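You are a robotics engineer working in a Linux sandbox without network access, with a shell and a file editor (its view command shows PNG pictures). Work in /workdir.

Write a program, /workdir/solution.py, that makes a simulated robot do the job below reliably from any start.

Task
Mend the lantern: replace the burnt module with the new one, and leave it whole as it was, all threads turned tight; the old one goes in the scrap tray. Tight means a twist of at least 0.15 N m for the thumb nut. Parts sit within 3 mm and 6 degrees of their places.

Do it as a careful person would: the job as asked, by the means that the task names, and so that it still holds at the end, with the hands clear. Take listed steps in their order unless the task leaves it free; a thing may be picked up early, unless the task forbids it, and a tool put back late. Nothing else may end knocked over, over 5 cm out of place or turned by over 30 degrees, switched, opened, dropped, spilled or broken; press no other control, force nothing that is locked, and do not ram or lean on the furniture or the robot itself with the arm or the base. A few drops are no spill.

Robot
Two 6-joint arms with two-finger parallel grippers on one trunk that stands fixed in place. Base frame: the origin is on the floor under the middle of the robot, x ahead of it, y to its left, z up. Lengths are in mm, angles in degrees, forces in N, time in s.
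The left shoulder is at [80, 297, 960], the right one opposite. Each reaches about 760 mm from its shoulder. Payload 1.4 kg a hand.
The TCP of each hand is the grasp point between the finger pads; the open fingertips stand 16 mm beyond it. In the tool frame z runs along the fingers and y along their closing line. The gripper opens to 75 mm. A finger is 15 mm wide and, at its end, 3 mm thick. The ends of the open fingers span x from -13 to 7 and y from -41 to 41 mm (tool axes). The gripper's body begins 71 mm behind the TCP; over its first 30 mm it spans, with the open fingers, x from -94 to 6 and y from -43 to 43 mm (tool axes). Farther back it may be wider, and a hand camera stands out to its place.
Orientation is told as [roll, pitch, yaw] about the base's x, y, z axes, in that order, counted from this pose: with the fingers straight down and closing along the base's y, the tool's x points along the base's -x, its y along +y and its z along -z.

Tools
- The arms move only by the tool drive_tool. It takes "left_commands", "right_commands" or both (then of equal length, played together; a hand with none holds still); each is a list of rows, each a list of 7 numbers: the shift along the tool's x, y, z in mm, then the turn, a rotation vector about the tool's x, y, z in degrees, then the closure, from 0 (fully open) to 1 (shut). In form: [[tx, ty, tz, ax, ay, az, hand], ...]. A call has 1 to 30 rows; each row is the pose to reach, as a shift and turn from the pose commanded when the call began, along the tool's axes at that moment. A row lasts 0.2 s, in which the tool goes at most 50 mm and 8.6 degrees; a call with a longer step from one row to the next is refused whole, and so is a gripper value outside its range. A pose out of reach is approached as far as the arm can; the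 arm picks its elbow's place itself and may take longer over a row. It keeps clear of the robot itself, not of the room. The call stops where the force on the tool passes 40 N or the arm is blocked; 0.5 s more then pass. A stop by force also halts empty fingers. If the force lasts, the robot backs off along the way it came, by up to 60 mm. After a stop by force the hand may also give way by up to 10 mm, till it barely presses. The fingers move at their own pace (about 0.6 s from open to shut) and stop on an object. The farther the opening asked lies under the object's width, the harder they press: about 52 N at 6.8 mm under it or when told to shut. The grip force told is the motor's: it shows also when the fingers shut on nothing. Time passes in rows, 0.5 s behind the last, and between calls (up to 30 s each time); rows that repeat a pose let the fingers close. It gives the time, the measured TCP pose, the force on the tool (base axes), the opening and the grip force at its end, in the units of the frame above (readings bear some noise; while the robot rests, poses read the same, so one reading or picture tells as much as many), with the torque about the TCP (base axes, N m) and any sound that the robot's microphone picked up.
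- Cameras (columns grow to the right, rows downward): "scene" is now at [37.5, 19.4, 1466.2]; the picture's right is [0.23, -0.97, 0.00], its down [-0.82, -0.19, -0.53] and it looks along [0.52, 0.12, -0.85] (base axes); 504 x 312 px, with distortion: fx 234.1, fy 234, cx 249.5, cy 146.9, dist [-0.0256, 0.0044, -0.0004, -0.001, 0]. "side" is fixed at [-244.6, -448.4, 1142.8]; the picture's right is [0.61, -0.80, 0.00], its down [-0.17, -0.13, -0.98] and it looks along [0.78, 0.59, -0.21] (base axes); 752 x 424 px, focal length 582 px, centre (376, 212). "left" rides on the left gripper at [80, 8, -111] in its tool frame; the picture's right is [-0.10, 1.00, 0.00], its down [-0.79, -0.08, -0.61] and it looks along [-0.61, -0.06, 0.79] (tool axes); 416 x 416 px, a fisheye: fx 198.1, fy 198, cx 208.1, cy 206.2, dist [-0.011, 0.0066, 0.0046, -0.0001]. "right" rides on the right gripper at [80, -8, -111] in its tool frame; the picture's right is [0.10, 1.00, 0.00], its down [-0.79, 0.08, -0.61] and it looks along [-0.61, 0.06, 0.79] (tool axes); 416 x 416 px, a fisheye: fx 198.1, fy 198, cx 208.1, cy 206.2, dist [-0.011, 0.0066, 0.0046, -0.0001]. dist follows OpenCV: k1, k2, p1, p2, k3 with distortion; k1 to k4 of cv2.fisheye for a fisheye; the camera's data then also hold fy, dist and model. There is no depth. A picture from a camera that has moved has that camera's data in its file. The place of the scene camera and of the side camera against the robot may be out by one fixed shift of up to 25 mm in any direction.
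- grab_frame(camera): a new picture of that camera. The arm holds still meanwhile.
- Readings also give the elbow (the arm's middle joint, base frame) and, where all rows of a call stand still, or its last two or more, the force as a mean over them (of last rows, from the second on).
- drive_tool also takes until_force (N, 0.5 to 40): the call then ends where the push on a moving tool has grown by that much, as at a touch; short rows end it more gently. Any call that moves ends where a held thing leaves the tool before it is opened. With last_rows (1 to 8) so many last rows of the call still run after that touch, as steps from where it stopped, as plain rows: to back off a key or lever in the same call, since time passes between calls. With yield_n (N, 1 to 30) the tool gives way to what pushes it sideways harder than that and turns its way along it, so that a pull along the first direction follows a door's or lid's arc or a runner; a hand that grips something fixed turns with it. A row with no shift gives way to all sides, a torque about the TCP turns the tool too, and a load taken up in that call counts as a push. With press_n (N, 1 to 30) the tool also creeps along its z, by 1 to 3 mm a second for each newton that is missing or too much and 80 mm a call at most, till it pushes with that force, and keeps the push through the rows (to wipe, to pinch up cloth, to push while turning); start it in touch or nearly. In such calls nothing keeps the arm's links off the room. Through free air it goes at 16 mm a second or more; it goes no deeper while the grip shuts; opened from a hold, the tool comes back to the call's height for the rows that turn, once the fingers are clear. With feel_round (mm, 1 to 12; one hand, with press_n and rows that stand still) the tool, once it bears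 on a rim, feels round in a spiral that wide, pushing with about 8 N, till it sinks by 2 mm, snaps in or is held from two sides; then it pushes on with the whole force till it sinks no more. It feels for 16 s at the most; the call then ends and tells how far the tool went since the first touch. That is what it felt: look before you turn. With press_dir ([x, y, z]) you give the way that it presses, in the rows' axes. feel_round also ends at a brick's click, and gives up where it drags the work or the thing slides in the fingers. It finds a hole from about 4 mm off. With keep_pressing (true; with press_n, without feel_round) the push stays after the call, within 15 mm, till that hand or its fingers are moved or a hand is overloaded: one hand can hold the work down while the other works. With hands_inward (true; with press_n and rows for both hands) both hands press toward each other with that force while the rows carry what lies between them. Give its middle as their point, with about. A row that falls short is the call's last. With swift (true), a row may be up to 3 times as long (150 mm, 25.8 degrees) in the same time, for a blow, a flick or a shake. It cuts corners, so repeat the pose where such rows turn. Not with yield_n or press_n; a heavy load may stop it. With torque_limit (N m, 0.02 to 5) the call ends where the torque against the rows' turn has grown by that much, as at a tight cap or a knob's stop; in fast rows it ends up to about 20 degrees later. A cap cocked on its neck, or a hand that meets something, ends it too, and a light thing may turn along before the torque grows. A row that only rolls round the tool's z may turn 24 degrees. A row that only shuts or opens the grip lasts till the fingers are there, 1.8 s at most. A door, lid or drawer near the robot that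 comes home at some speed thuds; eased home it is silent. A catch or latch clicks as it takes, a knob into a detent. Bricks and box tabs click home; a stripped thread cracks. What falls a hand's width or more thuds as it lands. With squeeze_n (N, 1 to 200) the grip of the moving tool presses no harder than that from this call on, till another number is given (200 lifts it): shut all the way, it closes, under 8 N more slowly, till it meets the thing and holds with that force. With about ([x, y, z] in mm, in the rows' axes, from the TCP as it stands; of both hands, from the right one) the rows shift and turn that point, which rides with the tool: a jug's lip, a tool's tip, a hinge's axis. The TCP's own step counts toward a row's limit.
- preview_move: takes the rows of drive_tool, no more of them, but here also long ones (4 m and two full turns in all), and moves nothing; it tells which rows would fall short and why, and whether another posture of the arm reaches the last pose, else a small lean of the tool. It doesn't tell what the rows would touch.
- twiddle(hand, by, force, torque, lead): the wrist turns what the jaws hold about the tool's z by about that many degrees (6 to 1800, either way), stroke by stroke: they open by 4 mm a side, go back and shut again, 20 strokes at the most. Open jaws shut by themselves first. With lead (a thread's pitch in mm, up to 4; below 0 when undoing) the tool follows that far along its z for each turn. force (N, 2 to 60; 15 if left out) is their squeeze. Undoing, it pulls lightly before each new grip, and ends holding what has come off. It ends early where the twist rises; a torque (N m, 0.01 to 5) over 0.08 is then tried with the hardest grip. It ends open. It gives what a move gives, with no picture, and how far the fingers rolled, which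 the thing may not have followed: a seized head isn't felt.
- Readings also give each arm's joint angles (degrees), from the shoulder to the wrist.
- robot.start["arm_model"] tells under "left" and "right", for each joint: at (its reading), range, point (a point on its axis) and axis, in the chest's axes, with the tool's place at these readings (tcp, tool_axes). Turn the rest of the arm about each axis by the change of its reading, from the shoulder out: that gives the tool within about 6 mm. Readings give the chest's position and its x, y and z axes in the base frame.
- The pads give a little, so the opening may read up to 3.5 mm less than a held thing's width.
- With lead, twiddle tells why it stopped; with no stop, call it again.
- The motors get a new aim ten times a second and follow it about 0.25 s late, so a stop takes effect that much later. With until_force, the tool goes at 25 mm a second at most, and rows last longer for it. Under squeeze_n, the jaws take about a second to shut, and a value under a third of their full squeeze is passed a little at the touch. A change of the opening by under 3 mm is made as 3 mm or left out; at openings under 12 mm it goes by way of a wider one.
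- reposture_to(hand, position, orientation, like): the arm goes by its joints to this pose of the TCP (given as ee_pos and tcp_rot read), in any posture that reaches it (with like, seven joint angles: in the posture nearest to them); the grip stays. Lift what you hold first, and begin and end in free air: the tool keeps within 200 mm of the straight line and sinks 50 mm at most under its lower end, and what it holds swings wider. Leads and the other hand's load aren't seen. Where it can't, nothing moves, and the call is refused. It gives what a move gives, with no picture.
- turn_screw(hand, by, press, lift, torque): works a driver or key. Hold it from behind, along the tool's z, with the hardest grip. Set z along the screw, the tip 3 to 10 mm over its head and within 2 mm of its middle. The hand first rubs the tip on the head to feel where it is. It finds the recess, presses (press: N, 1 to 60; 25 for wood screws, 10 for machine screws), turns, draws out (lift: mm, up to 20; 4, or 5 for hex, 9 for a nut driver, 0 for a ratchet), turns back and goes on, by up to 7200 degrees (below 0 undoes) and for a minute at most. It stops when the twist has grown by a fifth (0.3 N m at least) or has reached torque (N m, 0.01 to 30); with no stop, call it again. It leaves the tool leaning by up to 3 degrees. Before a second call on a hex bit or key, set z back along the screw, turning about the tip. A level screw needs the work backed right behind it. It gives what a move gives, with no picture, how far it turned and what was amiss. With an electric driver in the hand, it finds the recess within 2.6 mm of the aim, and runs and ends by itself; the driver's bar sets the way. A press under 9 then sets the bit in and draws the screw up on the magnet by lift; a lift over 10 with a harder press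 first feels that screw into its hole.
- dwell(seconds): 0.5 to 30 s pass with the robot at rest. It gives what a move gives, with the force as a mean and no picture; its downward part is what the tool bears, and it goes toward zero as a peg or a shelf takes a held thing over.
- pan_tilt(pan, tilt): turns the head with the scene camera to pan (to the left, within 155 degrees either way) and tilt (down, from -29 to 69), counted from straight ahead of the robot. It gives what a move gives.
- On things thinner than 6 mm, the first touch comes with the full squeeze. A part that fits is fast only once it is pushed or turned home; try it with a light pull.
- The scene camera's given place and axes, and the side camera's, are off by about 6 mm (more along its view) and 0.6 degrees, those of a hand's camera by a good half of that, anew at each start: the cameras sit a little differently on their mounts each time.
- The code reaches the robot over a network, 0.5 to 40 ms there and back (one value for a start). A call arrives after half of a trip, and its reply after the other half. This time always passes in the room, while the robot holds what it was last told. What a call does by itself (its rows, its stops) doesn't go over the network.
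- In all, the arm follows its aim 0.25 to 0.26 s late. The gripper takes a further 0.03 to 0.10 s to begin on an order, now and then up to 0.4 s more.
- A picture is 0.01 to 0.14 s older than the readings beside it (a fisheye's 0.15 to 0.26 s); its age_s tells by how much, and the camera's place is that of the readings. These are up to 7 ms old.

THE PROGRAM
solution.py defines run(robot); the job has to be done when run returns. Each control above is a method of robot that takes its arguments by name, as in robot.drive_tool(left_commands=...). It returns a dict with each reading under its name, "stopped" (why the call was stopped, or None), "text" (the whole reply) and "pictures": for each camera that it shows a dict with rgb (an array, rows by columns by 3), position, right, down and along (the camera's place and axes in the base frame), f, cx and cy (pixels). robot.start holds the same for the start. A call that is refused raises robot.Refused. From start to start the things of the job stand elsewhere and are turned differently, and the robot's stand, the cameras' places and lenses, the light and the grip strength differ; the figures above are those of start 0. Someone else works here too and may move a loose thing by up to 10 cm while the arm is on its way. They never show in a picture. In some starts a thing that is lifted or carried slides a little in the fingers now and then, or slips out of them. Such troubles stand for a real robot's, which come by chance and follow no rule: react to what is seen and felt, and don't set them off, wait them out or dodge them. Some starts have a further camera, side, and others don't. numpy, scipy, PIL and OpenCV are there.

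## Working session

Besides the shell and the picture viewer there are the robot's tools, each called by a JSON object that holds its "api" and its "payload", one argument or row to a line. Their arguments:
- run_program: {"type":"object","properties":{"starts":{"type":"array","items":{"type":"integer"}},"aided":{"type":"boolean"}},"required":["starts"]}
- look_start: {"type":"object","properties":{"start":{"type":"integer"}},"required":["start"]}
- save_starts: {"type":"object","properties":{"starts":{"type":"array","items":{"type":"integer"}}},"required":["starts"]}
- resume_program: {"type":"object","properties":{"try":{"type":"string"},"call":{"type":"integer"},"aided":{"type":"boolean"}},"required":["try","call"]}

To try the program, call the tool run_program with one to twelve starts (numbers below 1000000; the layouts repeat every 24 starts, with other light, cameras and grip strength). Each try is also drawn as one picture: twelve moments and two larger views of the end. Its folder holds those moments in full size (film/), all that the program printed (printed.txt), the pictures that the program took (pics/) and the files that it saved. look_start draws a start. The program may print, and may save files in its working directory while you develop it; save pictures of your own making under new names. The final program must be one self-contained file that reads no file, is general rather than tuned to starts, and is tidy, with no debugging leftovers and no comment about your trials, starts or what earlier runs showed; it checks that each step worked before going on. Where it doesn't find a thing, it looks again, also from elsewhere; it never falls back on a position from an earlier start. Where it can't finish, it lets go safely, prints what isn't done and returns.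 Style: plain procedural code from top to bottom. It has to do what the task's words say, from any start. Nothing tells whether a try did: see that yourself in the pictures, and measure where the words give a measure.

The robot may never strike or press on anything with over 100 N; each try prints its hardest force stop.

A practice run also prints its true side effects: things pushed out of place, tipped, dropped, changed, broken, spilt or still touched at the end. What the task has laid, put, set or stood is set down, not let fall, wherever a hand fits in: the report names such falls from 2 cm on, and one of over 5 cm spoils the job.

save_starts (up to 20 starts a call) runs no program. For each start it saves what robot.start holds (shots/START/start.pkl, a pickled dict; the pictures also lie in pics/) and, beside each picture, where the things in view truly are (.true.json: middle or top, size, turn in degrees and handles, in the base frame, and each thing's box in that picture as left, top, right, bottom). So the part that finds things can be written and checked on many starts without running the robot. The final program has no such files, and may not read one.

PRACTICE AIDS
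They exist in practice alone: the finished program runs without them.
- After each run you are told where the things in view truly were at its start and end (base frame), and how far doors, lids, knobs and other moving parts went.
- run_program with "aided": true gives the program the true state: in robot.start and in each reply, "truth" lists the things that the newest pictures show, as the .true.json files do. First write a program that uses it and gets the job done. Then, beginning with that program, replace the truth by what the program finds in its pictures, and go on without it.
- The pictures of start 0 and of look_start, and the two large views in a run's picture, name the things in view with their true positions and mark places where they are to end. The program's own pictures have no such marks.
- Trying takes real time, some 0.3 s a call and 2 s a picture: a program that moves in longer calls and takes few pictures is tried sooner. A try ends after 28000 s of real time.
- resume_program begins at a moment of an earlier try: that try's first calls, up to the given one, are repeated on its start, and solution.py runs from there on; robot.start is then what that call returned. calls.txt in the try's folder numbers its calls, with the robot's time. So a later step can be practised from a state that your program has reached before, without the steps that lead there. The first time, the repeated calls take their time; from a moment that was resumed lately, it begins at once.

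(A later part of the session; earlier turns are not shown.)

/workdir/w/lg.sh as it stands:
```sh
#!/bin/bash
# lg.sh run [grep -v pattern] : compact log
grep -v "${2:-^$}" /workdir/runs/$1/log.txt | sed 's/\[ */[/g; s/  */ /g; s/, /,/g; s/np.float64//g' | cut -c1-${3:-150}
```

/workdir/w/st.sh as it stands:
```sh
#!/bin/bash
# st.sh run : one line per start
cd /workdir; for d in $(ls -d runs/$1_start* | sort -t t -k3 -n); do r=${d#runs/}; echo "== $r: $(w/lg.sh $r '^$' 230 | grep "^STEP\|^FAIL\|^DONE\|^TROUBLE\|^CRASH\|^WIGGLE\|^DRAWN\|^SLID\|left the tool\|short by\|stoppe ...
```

{"api": "run_program", "payload": {
  "starts": [65,95,96,97,98,99,100,101,102,103,104,106],
  "aided": true
}}

```text
start 65: the program ran to its end; ended at 1024 s after 636 calls; force stops 0; side effects: none; picture: runs/048_start65/film.png
truly, at the start (base frame, mm): lantern base middle [449.0, -9.0, 804.0], turned -95.0 degrees; new module middle [411.0, 108.0, 760.0], turned -164.0 degrees; cone reflector middle [449.0, -9.0, 811.0], turned -95.0 degrees; lantern globe middle [449.0, -9.0, 818.0], turned -95.0 degrees; lantern hood middle [449.0, -9.0, 860.0], turned -95.0 degrees; thumb nut middle [453.0, 37.0, 863.0], turned -95.0 degrees; thumb nut middle [445.0, -56.0, 863.0], turned -95.0 degrees; burnt module middle [449.0, -9.0, 812.0], turned -95.0 degrees; scrap tray top [618.0, -51.0, 744.0], turned 149.0 degrees; scrap tray middle [618.0, -51.0, 753.0], turned 149.0 degrees
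truly, at the end (base frame, mm): lantern base middle [454.0, -4.0, 804.0], turned -94.0 degrees; new module middle [454.0, -4.0, 812.0], turned -94.0 degrees; cone reflector middle [454.0, -4.0, 811.0], turned -92.0 degrees; lantern globe middle [454.0, -4.0, 818.0], turned -86.0 degrees; lantern hood middle [454.0, -3.0, 860.0], turned -94.0 degrees; thumb nut middle [458.0, 43.0, 863.0], turned -73.0 degrees; thumb nut middle [451.0, -50.0, 863.0], turned -76.0 degrees; burnt module middle [622.0, -48.0, 764.0], turned 144.0 degrees; scrap tray top [618.0, -51.0, 744.0], turned 149.0 degrees; round lens middle [435.0, 519.0, 745.0], turned -90.0 degrees; wide reflector middle [525.0, 510.0, 751.0], turned -90.0 degrees
The lantern is mended.

start 95: the program ran to its end; ended at 1011 s after 654 calls; force stops 0; side effects: none; picture: runs/048_start95/film.png
truly, at the start (base frame, mm): lantern base middle [363.0, -35.0, 804.0], turned -84.0 degrees; new module middle [298.0, -318.0, 760.0], turned -138.0 degrees; cone reflector middle [363.0, -35.0, 811.0], turned -84.0 degrees; lantern globe middle [363.0, -35.0, 818.0], turned -84.0 degrees; lantern hood middle [363.0, -35.0, 860.0], turned -84.0 degrees; thumb nut middle [358.0, 12.0, 863.0], turned -84.0 degrees; thumb nut middle [368.0, -82.0, 863.0], turned -84.0 degrees; burnt module middle [363.0, -35.0, 812.0], turned -84.0 degrees; scrap tray top [404.0, -262.0, 744.0], turned 90.0 degrees; scrap tray middle [404.0, -262.0, 753.0], turned 90.0 degrees
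truly, at the end (base frame, mm): lantern base middle [368.0, -30.0, 804.0], turned -86.0 degrees; new module middle [368.0, -30.0, 812.0], turned -87.0 degrees; cone reflector middle [368.0, -30.0, 811.0], turned -85.0 degrees; lantern globe middle [368.0, -30.0, 818.0], turned -82.0 degrees; lantern hood middle [368.0, -30.0, 860.0], turned -87.0 degrees; thumb nut middle [365.0, 17.0, 863.0], turned -60.0 degrees; thumb nut middle [371.0, -77.0, 863.0], turned -163.0 degrees; burnt module middle [408.0, -263.0, 764.0], turned 5.0 degrees; scrap tray top [404.0, -262.0, 744.0], turned 90.0 degrees; scrap tray middle [404.0, -262.0, 753.0], turned 90.0 degrees
The lantern is mended.

start 96: the program ran to its end; ended at 1012 s after 648 calls; force stops 0; side effects: none; picture: runs/048_start96/film.png
truly, at the start (base frame, mm): lantern base middle [429.0, 232.0, 804.0], turned -31.0 degrees; new module middle [556.0, 151.0, 760.0], turned 125.0 degrees; cone reflector middle [429.0, 232.0, 811.0], turned -31.0 degrees; lantern globe middle [429.0, 232.0, 818.0], turned -31.0 degrees; lantern hood middle [429.0, 232.0, 860.0], turned -31.0 degrees; thumb nut middle [389.0, 256.0, 863.0], turned -31.0 degrees; thumb nut middle [469.0, 207.0, 863.0], turned -31.0 degrees; burnt module middle [429.0, 232.0, 812.0], turned -31.0 degrees; scrap tray top [544.0, 12.0, 744.0], turned -176.0 degrees; scrap tray middle [544.0, 12.0, 753.0], turned -176.0 degrees
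truly, at the end (base frame, mm): lantern base middle [432.0, 225.0, 804.0], turned -31.0 degrees; new module middle [431.0, 225.0, 812.0], turned 149.0 degrees; cone reflector middle [431.0, 225.0, 811.0], turned -31.0 degrees; lantern globe middle [432.0, 225.0, 818.0], turned -36.0 degrees; lantern hood middle [431.0, 225.0, 860.0], turned -31.0 degrees; thumb nut middle [391.0, 250.0, 863.0], turned -30.0 degrees; thumb nut middle [472.0, 201.0, 863.0], turned 2.0 degrees; burnt module middle [547.0, 10.0, 764.0], turned -171.0 degrees; scrap tray top [544.0, 12.0, 744.0], turned -176.0 degrees; round lens middle [435.0, 620.0, 745.0], turned -90.0 degrees; wide reflector middle [525.0, 610.0, 751.0], turned -90.0 degrees
The lantern is mended.

start 97: the program ran to its end; ended at 1055 s after 686 calls; force stops 0; side effects: none; picture: runs/048_start97/film.png
truly, at the start (base frame, mm): lantern base middle [451.0, 111.0, 804.0], turned -46.0 degrees; new module middle [409.0, -118.0, 760.0], turned -117.0 degrees; cone reflector middle [451.0, 111.0, 811.0], turned -46.0 degrees; lantern globe middle [451.0, 111.0, 818.0], turned -46.0 degrees; lantern hood middle [451.0, 111.0, 860.0], turned -46.0 degrees; thumb nut middle [418.0, 145.0, 863.0], turned -46.0 degrees; thumb nut middle [483.0, 77.0, 863.0], turned -46.0 degrees; burnt module middle [451.0, 111.0, 812.0], turned -46.0 degrees; scrap tray top [515.0, -170.0, 744.0], turned -90.0 degrees; scrap tray middle [515.0, -170.0, 753.0], turned -90.0 degrees; round lens middle [335.0, 520.0, 745.0], turned -90.0 degrees
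truly, at the end (base frame, mm): lantern base middle [445.0, 100.0, 804.0], turned -49.0 degrees; new module middle [445.0, 100.0, 812.0], turned -49.0 degrees; cone reflector middle [445.0, 100.0, 811.0], turned -48.0 degrees; lantern globe middle [445.0, 100.0, 818.0], turned -47.0 degrees; lantern hood middle [445.0, 101.0, 860.0], turned -50.0 degrees; thumb nut middle [414.0, 136.0, 863.0], turned -62.0 degrees; thumb nut middle [476.0, 65.0, 863.0], turned -67.0 degrees; burnt module middle [515.0, -171.0, 764.0], turned -45.0 degrees; scrap tray top [515.0, -170.0, 744.0], turned -90.0 degrees; round lens middle [335.0, 520.0, 745.0], turned -90.0 degrees; wide reflector middle [425.0, 510.0, 751.0], turned -90.0 degrees; torch head middle [495.0, 590.0, 761.0], turned -90.0 degrees; torch bezel middle [515.0, 490.0, 750.0], turned -90.0 degrees
The lantern is mended.

start 98: the program ran to its end; ended at 969 s after 608 calls; force stops 0; side effects: none; picture: runs/048_start98/film.png
truly, at the start (base frame, mm): lantern base middle [503.0, 239.0, 804.0], turned -75.0 degrees; new module middle [399.0, 11.0, 760.0], turned 108.0 degrees; cone reflector middle [503.0, 239.0, 811.0], turned -75.0 degrees; lantern globe middle [503.0, 239.0, 818.0], turned -75.0 degrees; lantern hood middle [503.0, 239.0, 860.0], turned -75.0 degrees; thumb nut middle [490.0, 284.0, 863.0], turned -75.0 degrees; thumb nut middle [515.0, 193.0, 863.0], turned -75.0 degrees; burnt module middle [503.0, 239.0, 812.0], turned -75.0 degrees; scrap tray top [543.0, 27.0, 744.0], turned 15.0 degrees; scrap tray middle [543.0, 27.0, 753.0], turned 15.0 degrees
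truly, at the end (base frame, mm): lantern base middle [507.0, 238.0, 804.0], turned -71.0 degrees; new module middle [507.0, 237.0, 812.0], turned 109.0 degrees; cone reflector middle [507.0, 237.0, 811.0], turned -71.0 degrees; lantern globe middle [507.0, 238.0, 818.0], turned -70.0 degrees; lantern hood middle [506.0, 238.0, 860.0], turned -71.0 degrees; thumb nut middle [492.0, 282.0, 863.0], turned -77.0 degrees; thumb nut middle [522.0, 193.0, 863.0], turned -41.0 degrees; burnt module middle [545.0, 22.0, 764.0], turned -35.0 degrees; scrap tray top [543.0, 27.0, 744.0], turned 15.0 degrees; round lens middle [385.0, 620.0, 745.0], turned -90.0 degrees; wide reflector middle [475.0, 610.0, 751.0], turned -90.0 degrees; torch bezel middle [565.0, 590.0, 750.0], turned -90.0 degrees
The lantern is mended.

start 99: the program ran to its end; ended at 954 s after 611 calls; force stops 0; side effects: none; picture: runs/048_start99/film.png
truly, at the start (base frame, mm): lantern base middle [524.0, 231.0, 804.0], turned -73.0 degrees; new module middle [490.0, 413.0, 760.0], turned 74.0 degrees; cone reflector middle [524.0, 231.0, 811.0], turned -73.0 degrees; lantern globe middle [524.0, 231.0, 818.0], turned -73.0 degrees; lantern hood middle [524.0, 231.0, 860.0], turned -73.0 degrees; thumb nut middle [511.0, 276.0, 863.0], turned -73.0 degrees; thumb nut middle [538.0, 186.0, 863.0], turned -73.0 degrees; burnt module middle [524.0, 231.0, 812.0], turned -73.0 degrees; scrap tray top [294.0, 192.0, 744.0], turned -39.0 degrees; scrap tray middle [294.0, 192.0, 753.0], turned -39.0 degrees; wide reflector middle [375.0, 660.0, 751.0], turned -90.0 degrees; torch bezel middle [465.0, 640.0, 750.0], turned -90.0 degrees; round lens middle [285.0, 670.0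, 745.0], turned -90.0 degrees; leaflet middle [707.0, 197.0, 873.0], turned -87.0 degrees
truly, at the end (base frame, mm): lantern base middle [524.0, 231.0, 804.0], turned -75.0 degrees; new module middle [525.0, 231.0, 812.0], turned 106.0 degrees; cone reflector middle [524.0, 231.0, 811.0], turned -73.0 degrees; lantern globe middle [524.0, 231.0, 818.0], turned -71.0 degrees; lantern hood middle [524.0, 231.0, 860.0], turned -75.0 degrees; thumb nut middle [512.0, 276.0, 863.0], turned -46.0 degrees; thumb nut middle [537.0, 186.0, 863.0], turned -59.0 degrees; burnt module middle [294.0, 189.0, 764.0], turned 154.0 degrees; scrap tray top [294.0, 192.0, 744.0], turned -39.0 degrees; round lens middle [285.0, 670.0, 745.0], turned -90.0 degrees; wide reflector middle [375.0, 660.0, 751.0], turned -90.0 degrees; torch bezel middle [465.0, 640.0, 750.0], turned -90.0 degrees; scrap tray middle [294.0, 192.0, 753.0], turned -39.0 degrees; torch head middle [445.0, 740.0, 761.0], turned -90.0 degrees
The lantern is mended.

start 100: the program ran to its end; ended at 998 s after 624 calls; force stops 0; side effects: none; picture: runs/048_start100/film.png
truly, at the start (base frame, mm): lantern base middle [391.0, 114.0, 804.0], turned -54.0 degrees; new module middle [506.0, 78.0, 760.0], turned 95.0 degrees; cone reflector middle [391.0, 114.0, 811.0], turned -54.0 degrees; lantern globe middle [391.0, 114.0, 818.0], turned -54.0 degrees; lantern hood middle [391.0, 114.0, 860.0], turned -54.0 degrees; thumb nut middle [364.0, 153.0, 863.0], turned -54.0 degrees; thumb nut middle [419.0, 76.0, 863.0], turned -54.0 degrees; burnt module middle [391.0, 114.0, 812.0], turned -54.0 degrees; scrap tray top [353.0, -60.0, 744.0], turned -178.0 degrees; scrap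 tray middle [353.0, -60.0, 753.0], turned -178.0 degrees; wide reflector middle [375.0, 560.0, 751.0], turned -90.0 degrees; round lens middle [285.0, 570.0, 745.0], turned -90.0 degrees; torch bezel middle [465.0, 540.0, 750.0], turned -90.0 degrees
truly, at the end (base frame, mm): lantern base middle [398.0, 119.0, 804.0], turned -52.0 degrees; new module middle [398.0, 119.0, 812.0], turned 128.0 degrees; cone reflector middle [398.0, 119.0, 811.0], turned -48.0 degrees; lantern globe middle [397.0, 119.0, 818.0], turned -51.0 degrees; lantern hood middle [397.0, 119.0, 860.0], turned -53.0 degrees; thumb nut middle [369.0, 156.0, 863.0], turned -77.0 degrees; thumb nut middle [427.0, 82.0, 863.0], turned -65.0 degrees; burnt module middle [375.0, -63.0, 764.0], turned -51.0 degrees; scrap tray top [353.0, -60.0, 744.0], turned -178.0 degrees; round lens middle [285.0, 570.0, 745.0], turned -90.0 degrees; wide reflector middle [375.0, 560.0, 751.0], turned -90.0 degrees; torch bezel middle [465.0, 540.0, 750.0], turned -90.0 degrees; torch head middle [445.0, 640.0, 761.0], turned -90.0 degrees
The lantern is mended.

start 101: the program ran to its end; ended at 1001 s after 632 calls; force stops 0; side effects: none; picture: runs/048_start101/film.png
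truly, at the start (base frame, mm): lantern base middle [487.0, 50.0, 804.0], turned -62.0 degrees; new module middle [582.0, 242.0, 760.0], turned 156.0 degrees; cone reflector middle [487.0, 50.0, 811.0], turned -62.0 degrees; lantern globe middle [487.0, 50.0, 818.0], turned -62.0 degrees; lantern hood middle [487.0, 50.0, 860.0], turned -62.0 degrees; thumb nut middle [465.0, 91.0, 863.0], turned -62.0 degrees; thumb nut middle [509.0, 8.0, 863.0], turned -62.0 degrees; burnt module middle [487.0, 50.0, 812.0], turned -62.0 degrees; scrap tray top [615.0, -170.0, 744.0], turned -90.0 degrees; scrap tray middle [615.0, -170.0, 753.0], turned -90.0 degrees
truly, at the end (base frame, mm): lantern base middle [484.0, 42.0, 804.0], turned -64.0 degrees; cone reflector middle [485.0, 42.0, 811.0], turned -62.0 degrees; lantern globe middle [484.0, 41.0, 818.0], turned -63.0 degrees; lantern hood middle [484.0, 42.0, 860.0], turned -64.0 degrees; thumb nut middle [463.0, 84.0, 863.0], turned -44.0 degrees; thumb nut middle [505.0, -1.0, 863.0], turned -53.0 degrees; burnt module middle [618.0, -149.0, 764.0], turned -67.0 degrees; scrap tray top [615.0, -170.0, 744.0], turned -90.0 degrees; round lens middle [435.0, 520.0, 745.0], turned -90.0 degrees; wide reflector middle [525.0, 510.0, 751.0], turned -90.0 degrees
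The lantern is mended.

start 102: the program ran to its end; ended at 1057 s after 660 calls; force stops 0; side effects: none; picture: runs/048_start102/film.png
truly, at the start (base frame, mm): lantern base middle [503.0, 55.0, 804.0], turned -160.0 degrees; new module middle [486.0, 257.0, 760.0], turned -35.0 degrees; cone reflector middle [503.0, 55.0, 811.0], turned -160.0 degrees; lantern globe middle [503.0, 55.0, 818.0], turned -160.0 degrees; lantern hood middle [503.0, 55.0, 860.0], turned -160.0 degrees; thumb nut middle [547.0, 71.0, 863.0], turned -160.0 degrees; thumb nut middle [459.0, 39.0, 863.0], turned -160.0 degrees; burnt module middle [503.0, 55.0, 812.0], turned -160.0 degrees; scrap tray top [515.0, -170.0, 744.0], turned -90.0 degrees; scrap tray middle [515.0, -170.0, 753.0], turned -90.0 degrees
truly, at the end (base frame, mm): lantern base middle [495.0, 46.0, 804.0], turned -161.0 degrees; new module middle [495.0, 46.0, 812.0], turned -161.0 degrees; cone reflector middle [495.0, 46.0, 811.0], turned -160.0 degrees; lantern globe middle [494.0, 46.0, 818.0], turned -158.0 degrees; lantern hood middle [494.0, 46.0, 860.0], turned -161.0 degrees; thumb nut middle [539.0, 62.0, 863.0], turned -174.0 degrees; thumb nut middle [450.0, 31.0, 863.0], turned -131.0 degrees; burnt module middle [516.0, -171.0, 764.0], turned -106.0 degrees; scrap tray top [515.0, -170.0, 744.0], turned -90.0 degrees; round lens middle [335.0, 520.0, 745.0], turned -90.0 degrees; wide reflector middle [425.0, 510.0, 751.0], turned -90.0 degrees; torch head middle [495.0, 590.0, 761.0], turned -90.0 degrees; torch bezel middle [515.0, 490.0, 750.0], turned -90.0 degrees
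The lantern is mended.

start 103: the program ran to its end; ended at 964 s after 626 calls; force stops 0; side effects: none; picture: runs/048_start103/film.png
truly, at the start (base frame, mm): lantern base middle [395.0, 180.0, 804.0], turned -110.0 degrees; new module middle [658.0, 299.0, 760.0], turned -52.0 degrees; cone reflector middle [395.0, 180.0, 811.0], turned -110.0 degrees; lantern globe middle [395.0, 180.0, 818.0], turned -110.0 degrees; lantern hood middle [395.0, 180.0, 860.0], turned -110.0 degrees; thumb nut middle [411.0, 225.0, 863.0], turned -110.0 degrees; thumb nut middle [379.0, 136.0, 863.0], turned -110.0 degrees; burnt module middle [395.0, 180.0, 812.0], turned -110.0 degrees; scrap tray top [605.0, 39.0, 744.0], turned 101.0 degrees; scrap tray middle [605.0, 39.0, 753.0], turned 101.0 degrees
truly, at the end (base frame, mm): lantern base middle [395.0, 183.0, 804.0], turned -109.0 degrees; new module middle [395.0, 183.0, 812.0], turned 71.0 degrees; cone reflector middle [395.0, 184.0, 811.0], turned -110.0 degrees; lantern globe middle [395.0, 184.0, 818.0], turned -109.0 degrees; lantern hood middle [395.0, 184.0, 860.0], turned -109.0 degrees; thumb nut middle [411.0, 228.0, 863.0], turned -133.0 degrees; thumb nut middle [380.0, 139.0, 863.0], turned -84.0 degrees; burnt module middle [601.0, 40.0, 764.0], turned -24.0 degrees; scrap tray top [605.0, 39.0, 744.0], turned 101.0 degrees; round lens middle [435.0, 620.0, 745.0], turned -90.0 degrees; wide reflector middle [525.0, 610.0, 751.0], turned -90.0 degrees
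The lantern is mended.

start 104: the program ran to its end; ended at 971 s after 627 calls; force stops 0; side effects: none; picture: runs/048_start104/film.png
truly, at the start (base frame, mm): lantern base middle [316.0, -106.0, 804.0], turned -114.0 degrees; new module middle [526.0, 229.0, 760.0], turned 111.0 degrees; cone reflector middle [316.0, -106.0, 811.0], turned -114.0 degrees; lantern globe middle [316.0, -106.0, 818.0], turned -114.0 degrees; lantern hood middle [316.0, -106.0, 860.0], turned -114.0 degrees; thumb nut middle [335.0, -63.0, 863.0], turned -114.0 degrees; thumb nut middle [297.0, -149.0, 863.0], turned -114.0 degrees; burnt module middle [316.0, -106.0, 812.0], turned -114.0 degrees; scrap tray top [536.0, 43.0, 744.0], turned -73.0 degrees; scrap tray middle [536.0, 43.0, 753.0], turned -73.0 degrees
truly, at the end (base frame, mm): lantern base middle [308.0, -119.0, 804.0], turned -116.0 degrees; new module middle [309.0, -119.0, 812.0], turned 64.0 degrees; cone reflector middle [309.0, -119.0, 811.0], turned 67.0 degrees; lantern globe middle [308.0, -119.0, 818.0], turned -113.0 degrees; lantern hood middle [308.0, -119.0, 860.0], turned -116.0 degrees; thumb nut middle [329.0, -77.0, 863.0], turned -69.0 degrees; thumb nut middle [287.0, -161.0, 863.0], turned -103.0 degrees; burnt module middle [540.0, 41.0, 764.0], turned -29.0 degrees; scrap tray top [536.0, 43.0, 744.0], turned -73.0 degrees; round lens middle [335.0, 520.0, 745.0], turned -90.0 degrees; wide reflector middle [425.0, 510.0, 751.0], turned -90.0 degrees; torch head middle [495.0, 590.0, 761.0], turned -90.0 degrees; torch bezel middle [515.0, 490.0, 750.0], turned -90.0 degrees
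The lantern is mended.

start 106: the program ran to its end; ended at 1025 s after 659 calls; force stops 0; side effects: none; picture: runs/048_start106/film.png
truly, at the start (base frame, mm): lantern base middle [456.0, -72.0, 804.0], turned -85.0 degrees; new module middle [565.0, 202.0, 760.0], turned 45.0 degrees; cone reflector middle [456.0, -72.0, 811.0], turned -85.0 degrees; lantern globe middle [456.0, -72.0, 818.0], turned -85.0 degrees; lantern hood middle [456.0, -72.0, 860.0], turned -85.0 degrees; thumb nut middle [451.0, -25.0, 863.0], turned -85.0 degrees; thumb nut middle [460.0, -119.0, 863.0], turned -85.0 degrees; burnt module middle [456.0, -72.0, 812.0], turned -85.0 degrees; scrap tray top [615.0, -70.0, 744.0], turned -90.0 degrees; scrap tray middle [615.0, -70.0, 753.0], turned -90.0 degrees
truly, at the end (base frame, mm): lantern base middle [439.0, -85.0, 804.0], turned -87.0 degrees; new module middle [439.0, -85.0, 812.0], turned 93.0 degrees; cone reflector middle [439.0, -85.0, 811.0], turned -86.0 degrees; lantern globe middle [439.0, -85.0, 818.0], turned -133.0 degrees; lantern hood middle [439.0, -85.0, 860.0], turned -88.0 degrees; thumb nut middle [437.0, -38.0, 863.0], turned -73.0 degrees; thumb nut middle [441.0, -132.0, 863.0], turned -59.0 degrees; burnt module middle [620.0, -71.0, 764.0], turned -80.0 degrees; scrap tray top [615.0, -70.0, 744.0], turned -90.0 degrees; round lens middle [435.0, 620.0, 745.0], turned -90.0 degrees; wide reflector middle [525.0, 610.0, 751.0], turned -90.0 degrees
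The lantern is mended.
```

```bash
cd /workdir; ls; wc -l src/*; cat w/final.sh; cat w/mf.sh; w/st.sh 048
```

```text
__pycache__
pics
runs
shots
solution.py
src
start0
w
   50 src/0_head.py
   88 src/a_geo.py
  223 src/b_arm.py
  207 src/c_cam.py
  193 src/d_see.py
  300 src/e_plan.py
  294 src/f_handle.py
  197 src/g_nuts.py
  124 src/h_main.py
 1676 total
#!/bin/bash
cd /workdir; cat src/0_head.py src/[a-y]_*.py | grep -v '#dbg$' | sed 's/ raw=raw\["rgb"\],//' > solution.py; python3 -m py_compile solution.py; wc -l solution.py
#!/bin/bash
# mf.sh until [resume_run skip] : builds the staged development program
cd /workdir; cat src/0_head.py src/[a-y]_*.py w/dev.py > w/lib.py
CALL=0; [ -n "$2" ] && CALL=$(grep "^STATE s$3 " runs/$2/log.txt | awk '{print $NF}')
(cat w/lib.py; echo "UNTIL,RESUME,SKIP,CALL=${1:-99},'$2',${3:-0},$CALL"; cat w/full.py) > solution.py; python3 -m py_compile solution.py; echo call $CALL
== 048_start65: 1:66 2:37 3:113 4:100 5:18 6:20 7:21 8:49 9:33 10:30 11:[slid globe][slid globe]28 12:24 13:96 14:96 15:121 16:133 17:<DONE 1024.5 []> 
== 048_start95: 1:81 2:38 3:121 4:99 5:21 6:20 7:19 8:23 9:26 10:25 11:24 12:w29 13:97 14:100 15:127 16:124 17:<DONE 1011.2 []> 
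== 048_start96: 1:33 2:32 3:115 4:101 5:23 6:24 7:23 8:41 9:40 10:26 11:[slid globe]w34 12:w35 13:99 14:95 15:121 16:136 17:<DONE 1012.0 []> 
== 048_start97: 1:42 2:33 3:116 4:100 5:20 6:21 7:18 8:50 9:67 10:28 11:24 12:w[slid hood]34 13:99 14:97 15:143 16:128 17:<DONE 1055.1 []> 
== 048_start98: 1:35 2:29 3:113 4:102 5:22 6:21 7:20 8:24 9:42 10:26 11:29 12:28 13:97 14:98 15:109 16:138 17:<DONE 968.7 []> 
== 048_start99: 1:34 2:35 3:111 4:100 5:20 6:20 7:20 8:24 9:45 10:26 11:25 12:25 13:94 14:94 15:108 16:136 17:<DONE 954.5 []> 
== 048_start100: 1:50 2:32 3:113 4:102 5:21 6:19 7:22 8:22 9:57 10:28 11:27 12:w27 13:96 14:95 15:126 16:126 17:<DONE 998.1 []> 
== 048_start101: 1:51 2:33 3:112 4:100 5:22 6:21 7:20 8:48 9:30 10:24 11:28 12:w29 13:94 14:94 15:130 16:130 17:<DONE 1001.4 []> 
== 048_start102: 1:50 2:31 3:111 4:102 5:20 6:21 7:22 8:52 9:32 10:27 11:30 12:w29 13:97 14:150 15:119 16:129 17:<DONE 1057.0 []> 
== 048_start103: 1:35 2:28 3:111 4:100 5:21 6:21 7:21 8:37 9:61 10:25 11:31 12:27 13:95 14:94 15:100 16:<603 ["left hand out of reach,approached as far as the arm can: row 1 (row > 123 17:<DONE 964.5 []> 
== 048_start104: 1:52 2:23 3:111 4:101 5:19 6:20 7:20 8:20 9:41 10:28 11:29 12:w28 13:95 14:94 15:119 16:130 17:<DONE 971.4 []> 
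== 048_start106: 1:41 2:35 3:112 4:101 5:19 6:20 7:20 8:49 9:51 10:24 11:ddd36 12:w31 13:100 14:96 15:123 16:130 17:<DONE 1024.6 []> 
```

```bash
cd /workdir; cat src/0_head.py src/a_geo.py src/b_arm.py
```

```text
"""Mends the lantern."""
from itertools import chain

import cv2
import numpy as np
from scipy.spatial.transform import Rotation

BENCH = 740.0
CELL = 4.0
GRID = np.dstack(np.meshgrid(np.arange(100, 900, CELL), np.arange(-700, 700, CELL), indexing="ij"))
FINGERS_DOWN = np.diag([-1.0, 1.0, -1.0])
JOINTS = [0, 1, 3, 4, 5, 6]
JOINT_FRICTION = np.array([0.2, 0.7, 0.48, 0.38, 0.45, 0.4])
GEAR_PLAY = np.array([0.17, 0, 0, 0, 0.1, 0.25])
WIND_UP = np.array([1.0, -1.5, -1.2, 1.5, 2.0, 2.0])
WRIST_TIPPING, STRAIGHTEST_ELBOW = -0.5, 33.0
FULL_OPENING, SQUEEZE = 75.0, 5.0
RODS = (-47.0, 47.0)
FINGER = np.array([(-34.8, 1.2, -17.9), (-18.6, 0.1, 0.5), (-9.1, 0.1, 11.4), (-4.7, 0.0, 15.4), (4.5, 0.25, 16.0),
                   (5.5, 2.7, 15.9), (5.4, 7.65, -11.25), (5.2, 19.4, -38.7), (5.75, 23.55, -50.3)])
GRIPPER_EDGE = np.array([(5, y, -58) for y in range(-60, 61, 20)] + [(5, 90, -110), (60, 60, -200), (60, -60, -200), (5, -90, -110)], float)
FINGER_HULL = np.array([(0, 2, 16), (5, 8, -11), (5, 23, -50), (-18, 2, 0), (-35, 4, -18), (-55, 6, -32), (-70, 10, -50),
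                        (-35, 16, -50)], float)
HAND_HULL = np.array([(x, y, -71) for x in (-94, -60, -27, 6) for y in (15, 45)] + [(x, 22, -85) for x in (40, 75, 105)]
                     + [(x, 40, z) for x in (-90, 10) for z in (-130, -190)] + [(100, 22, -130)], float)
CLUTTER_RANGE, CLUTTER_HEIGHT = 100.0, 120.0
PLATE_FRONT, PLATE_TOP = 160.0, 865.0
LANTERN_WEIGHT = 8.3
COMPLIANCE = np.array([0.7, 0.7, 0.7, 5.0, 5.0, 5.0])
MODULE_LEAN, HOLDING_LEAN = 20.0, 62.0
TRAY_FLOOR = 4.0
GLASS_DOUBT, SEATED = 3.2, 3.3
TRIAL_TURNS = (0, 0, 3.5, -3.5, 0, 3.5, -3.5, 7, -7)
HEADWAY, OVER_RODS = 60.0, 146.0
PITCH, THREAD_FOOT, THREAD_TOP, THREAD_TURNS = 1.0, 116.0, 122.0, 6.0
SWING, HELD_SWING = 106.0, 38.0
BEARING_TWIST, TIGHT_TWIST = 0.1, 0.4


class Box:
    """A plain record."""

    def __init__(self, **fields):
        vars(self).update(fields)


class Trouble(Exception):
    """The job cannot go on as planned."""


# ---------------------------------------------------------------- geometry

def turn(vector):
    """Rotation matrix of a rotation vector in degrees."""
    return cv2.Rodrigues(np.radians(np.asarray(vector, float)))[0]


def turn_of(matrix):
    return Rotation.from_matrix(matrix).as_rotvec(degrees=True)


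def pose(place=(0, 0, 0), axes=None):
    T = np.eye(4)
    T[:3, 3] = place
    if axes is not None:
        T[:3, :3] = axes
    return T


def upright(x, y, z, yaw=0.0):
    return pose([x, y, z], turn([0, 0, yaw]))


def raised(T, height):
    return pose([0, 0, height]) @ T


def inv(T):
    return pose(-T[:3, :3].T @ T[:3, 3], T[:3, :3].T)


def put(T, points):
    return np.asarray(points, float) @ T[:3, :3].T + T[:3, 3]


def squared(matrix):
    u, _, v = np.linalg.svd(matrix)
    return u @ v


def wrap(angle, period=360.0):
    return (angle + period / 2) % period - period / 2


def bearing(vector):
    return float(np.degrees(np.arctan2(vector[1], vector[0])))


def yaw_of(T):
    return bearing(T[:2, 0])


def tilt_of(T):
    return float(np.degrees(np.arccos(np.clip(T[2, 2], -1, 1))))


def tool_pose(place, yaw, lean=0.0):
    """The tool pointing down, its fingertips leaning forward by lean."""
    return pose(place, turn([0, 0, yaw]) @ turn([0, -lean, 0]) @ FINGERS_DOWN)


def tool_yaw(T):
    return wrap(bearing(T[:2, 1]) - 90)


def between(A, B, share):
    return pose(A[:3, 3] + share * (B[:3, 3] - A[:3, 3]),
                turn(share * turn_of(B[:3, :3] @ A[:3, :3].T)) @ A[:3, :3])


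def ramp(value, zero, one):
    return np.clip((value - zero) / (one - zero), 0, 1).astype(np.float32)


def prism(rings, at=(0, 0)):
    """Corner points of a convex solid, from rings of (z, half length, half width, corner radius)."""
    angle = np.radians(np.concatenate([np.linspace(0, 90, 10) + 90 * i for i in range(4)]))
    sx, sy = np.repeat([1, -1, -1, 1], 10), np.repeat([1, 1, -1, -1], 10)
    return np.vstack([np.column_stack([at[0] + sx * (a - r) + r * np.cos(angle),
                                       at[1] + sy * (b - r) + r * np.sin(angle), np.full(40, z)])
                      for z, a, b, r in rings])


def lathe(rings, at=(0, 0)):
    """Corner points of a convex round solid, from rings of (z, radius)."""
    return prism([(z, r, r, r) for z, r in rings], at)


# ---------------------------------------------------------------- the arm

def make_arm(job, side):
    model = job.robot.start["arm_model"][side]
    chest = np.array(job.reading["chest position"], float)
    axes = np.array(model["axis"], float)[JOINTS]
    raw = job.robot.start["pictures"][side]
    arm = Box(side=side, axes=axes / np.linalg.norm(axes, axis=1)[:, None],
              points=np.array(model["point"], float)[JOINTS] + chest,
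              at=np.array(model["at"], float)[JOINTS], limits=np.array(model["range"], float)[JOINTS],
              home=pose(model["tcp"] + chest, squared(np.array(model["tool_axes"], float).T)),
              offset=np.zeros(6), sense=np.zeros(6), trim=np.zeros(6), closure=0.0, weight=0.0, resting=False,
              travel=np.zeros(6), load=None, watched=None, mounted=0, spread=np.diag([1.2] * 6 + [1.0] * 3) ** 2)
    arm.limits[2, 0] = STRAIGHTEST_ELBOW
    arm.mount = inv(read_pose(job, arm)) @ camera_place(raw)
    arm.command = forward(arm, joints(job, arm))
    return arm


def read_pose(job, arm):
    angles = Rotation.from_euler("xyz", job.reading[arm.side + "_tcp_rot"], degrees=True)
    return pose(job.reading[arm.side + "_ee_pos"], angles.as_matrix() @ FINGERS_DOWN)


def joints(job, arm):
    """The joint readings, refined by the finer reading of the tool's place."""
    coarse = np.array(job.reading[arm.side + "_joint angles"], float)[JOINTS]
    T, jacobian = forward(arm, coarse, True)
    miss = read_pose(job, arm)[:3, 3] - T[:3, 3]
    lever = np.radians(jacobian[:3])
    return coarse + np.linalg.solve(lever.T @ lever + 10 * np.eye(6), lever.T @ miss)


def opening(job, arm):
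    return float(job.reading[arm.side + "_opening"])


def forward(arm, q, with_jacobian=False):
    T, axes, points = np.eye(4), [], []
    for axis, point, angle in zip(arm.axes, arm.points, q - arm.at):
        axes.append(T[:3, :3] @ axis)
        points.append(put(T, point))
        R = turn(axis * angle)
        T = T @ pose(point - R @ point, R)
    T = T @ arm.home
    if with_jacobian:
        return T, np.vstack([np.cross(axes, T[:3, 3] - np.array(points)).T, np.transpose(axes)])
    return T


def inverse(arm, T, seed=None):
    """Joint angles for a tool pose, or None if there are none."""
    if seed is None:
        way = outward(arm, T[:3, 3])
        seed = [way * arm.axes[0, 2], 40, 75, 65, 90, -wrap(tool_yaw(T) - way) * arm.axes[0, 2]]
    q = np.array(seed, float)
    for _ in range(25):
        now, jacobian = forward(arm, q, True)
        miss = np.r_[T[:3, 3] - now[:3, 3], cv2.Rodrigues(T[:3, :3] @ now[:3, :3].T)[0][:, 0]]
        step = np.degrees(np.linalg.lstsq(jacobian, miss, rcond=None)[0])
        q += step * min(1, 20 / (np.abs(step).max() + 1e-9))
        if np.abs(step).max() < 0.02:
            return q
    return None


def headroom(arm, q):
    """How many degrees the joints stay inside their ranges."""
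    return min((q - arm.limits[:, 0]).min(), (arm.limits[:, 1] - q).min())


def reaches(arm, T, margin=3.0):
    q = inverse(arm, T)
    return q is not None and headroom(arm, q - arm.offset) > margin


def slack(arm, q, sense):
    """What the gears' play adds to the joint readings: some links trail their motors, and the wrist tips over."""
    play = -sense * GEAR_PLAY
    play[4] = WRIST_TIPPING * (0.7 * np.tanh(q[5] / 15) + 0.3 * np.sin(np.radians(q[5])))
    return play


def true_joints(job, arm):
    q = joints(job, arm)
    return q + arm.offset + slack(arm, q, arm.sense)


def true_pose(job, arm):
    return forward(arm, true_joints(job, arm))


def send(job, arm, poses, width=None, **options):
    """Drives through commanded poses; returns False if the robot cut the move short."""
    steps, last, limit = [], arm.command, 3 if options.get("swift") else 1
    arm.closure = arm.closure if width is None else float(1 - width / FULL_OPENING)
    for T in poses:
        gap = inv(last) @ T
        count = int(max(np.linalg.norm(gap[:3, 3]) / 49, np.linalg.norm(turn_of(gap[:3, :3])) / 8.5) / limit) + 1
        steps += [between(last, T, (i + 1) / count) for i in range(count)]
        last = T
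    for first in range(0, len(steps), 30):
        chunk, origin = steps[first:first + 30], inv(arm.command)
        rows = [[*(origin @ T)[:3, 3].tolist(), *turn_of((origin @ T)[:3, :3]).tolist(), arm.closure] for T in chunk]
        job.reading = job.robot.drive_tool(**{arm.side + "_commands": rows}, **options)
        arm.command = chunk[-1]
        trace(job, arm, rows)  #dbg
        if job.reading["stopped"]:
            arm.command = forward(arm, joints(job, arm))
            return False
        if "short by" in job.reading["text"]:
            command_anew(job, arm)
            return False
    return True


def command_anew(job, arm):
    """Makes the pose at which the tool stands the commanded one, after the robot has fallen short of another."""
    arm.command = forward(arm, joints(job, arm))
    job.reading = job.robot.reposture_to(hand=arm.side, position=job.reading[arm.side + "_ee_pos"],
                                         orientation=job.reading[arm.side + "_tcp_rot"],
                                         like=job.reading[arm.side + "_joint angles"])
    trace(job, arm, [])  #dbg


def solve(arm, path, seed):
    """Joint angles along a path of tool poses; a pose that lies too far out is drawn in toward the shoulder."""
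    angles = []
    for T in path:
        inward = -turn([0, 0, outward(arm, T[:3, 3])])[:, 0]
        tries = (inverse(arm, pose(short * inward) @ T, seed) for short in range(0, 130, 6))
        seed = next((q for q in tries if q is not None and headroom(arm, q - arm.offset) > -3), None)
        if seed is None:
            raise Trouble("a pose is out of the arm's reach")
        if np.linalg.norm((forward(arm, seed) - T)[:3, 3]) > 1: say('DRAWN IN', (forward(arm, seed) - T)[:3, 3], T[:3, 3])  #dbg
        angles.append(seed)
    return angles


def steer(job, arm, angles, width=None, weight=None, **options):
    """Takes the true joints through these angles, leading each by what friction and the load's weight hold it back.

    width is the fingers' opening; weight is what the hand is to bear at the end.
    """
    last = true_joints(job, arm)
    lead, sense, poses = np.zeros(6), arm.sense, []
    weights = np.linspace(arm.weight, arm.weight if weight is None else weight, len(angles) + 1)[1:]
    for q, arm.weight in zip(angles, weights):
        moves = np.abs(q - last) > 0.04
        lead, sense = np.where(moves, np.sign(q - last), lead), np.where(moves, np.sign(q - last), sense)
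        arm.travel += np.abs(q - last) * moves
        last = np.where(moves, q, last)
        droop = arm.weight * COMPLIANCE * forward(arm, q, True)[1][2] / 1000
        q = q - arm.offset - slack(arm, q, sense) + lead * JOINT_FRICTION + droop
        poses.append(forward(arm, np.clip(q, *(arm.limits.T + [[0.3], [-0.3]]))))
    arm.sense, arm.resting = sense, False
    whole = send(job, arm, poses, width, **options)
    if arm.weight: say('   DROOP', arm.weight, angles[-1] - true_joints(job, arm), 'lev', forward(arm, angles[-1], True)[1][2].round(), 'miss', (true_pose(job, arm) - forward(arm, angles[-1]))[:3, 3])  #dbg
    return whole


def follow(job, arm, path, width=None, **options):
    return steer(job, arm, solve(arm, path, true_joints(job, arm)), width, **options)


def outward(arm, place):
    """The yaw of the tool at which the wrist's roll is in the middle of its range."""
    return bearing(np.asarray(place)[:2] - arm.points[0, :2])


def radius_of(arm, place):
    return np.linalg.norm(np.asarray(place)[..., :2] - arm.points[0, :2], axis=-1)


def round_shoulder(arm, way, radius, height):
    return put(upright(*arm.points[0, :2], 0, way), [radius, 0, height])


def roll_of(arm, T):
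    return wrap(tool_yaw(T) - outward(arm, T[:3, 3]))


def line(arm, A, B, step=35.0):
    """Poses from A to B, curving round the shoulder, with the wrist rolling the way that its range allows."""
    a, b = (np.array([outward(arm, T[:3, 3]), radius_of(arm, T[:3, 3]), T[2, 3], roll_of(arm, T)]) for T in (A, B))
    first, last = (pose(axes=turn([0, 0, -tool_yaw(T)]) @ T[:3, :3]) for T in (A, B))
    angle = np.hypot((b - a)[0] + (b - a)[3], np.linalg.norm(turn_of((last @ first.T)[:3, :3])))
    count = int(max(np.linalg.norm(B[:3, 3] - A[:3, 3]) / step, angle / 7.5)) + 1
    path = []
    for share in np.arange(1, count + 1) / count:
        way, radius, height, roll = a + share * (b - a)
        path.append(upright(*round_shoulder(arm, way, radius, height), way + roll) @ between(first, last, share))
    return path


def move(job, arm, T, width=None, step=35.0):
    return follow(job, arm, line(arm, true_pose(job, arm), T, step) + [T], width)


def lower(job, arm, T, press=0.0):
    """Comes down to a pose with every joint arriving from the same side each time, so that the tool lands alike.

    press is how far it then goes on, or tries to.
    """
    down = line(arm, true_pose(job, arm), raised(T, 9), 20)
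    beyond = [raised(T, -depth) for depth in np.linspace(0, press, int(np.ceil(press / 2.5)) + 1)]
    angles = solve(arm, down + beyond, true_joints(job, arm))
    down, beyond = angles[:len(down)], angles[len(down):]
    levers = forward(arm, beyond[0], True)[1][:3]
    wind = WIND_UP * [1, 1, 1, 1, -np.sign(levers[:, 0] @ levers[:, 4]), 1]
    above = down[-1] - beyond[0]
    wind = np.sign(wind) * np.maximum(np.abs(wind), np.sign(wind) * above)
    angles = [q + wind - above for q in down] + [beyond[0] + wind * share for share in (1, 0.75, 0.5, 0.25)] + beyond
    whole = steer(job, arm, [q + arm.trim for q in angles + angles[-1:]])
    if whole and not press:
        arm.trim = np.clip(arm.trim + 0.5 * np.clip(beyond[0] - true_joints(job, arm), -0.5, 0.5), -1, 1)
    return whole


def set_grip(job, arm, width):
    return send(job, arm, [arm.command] * 3, width)
```

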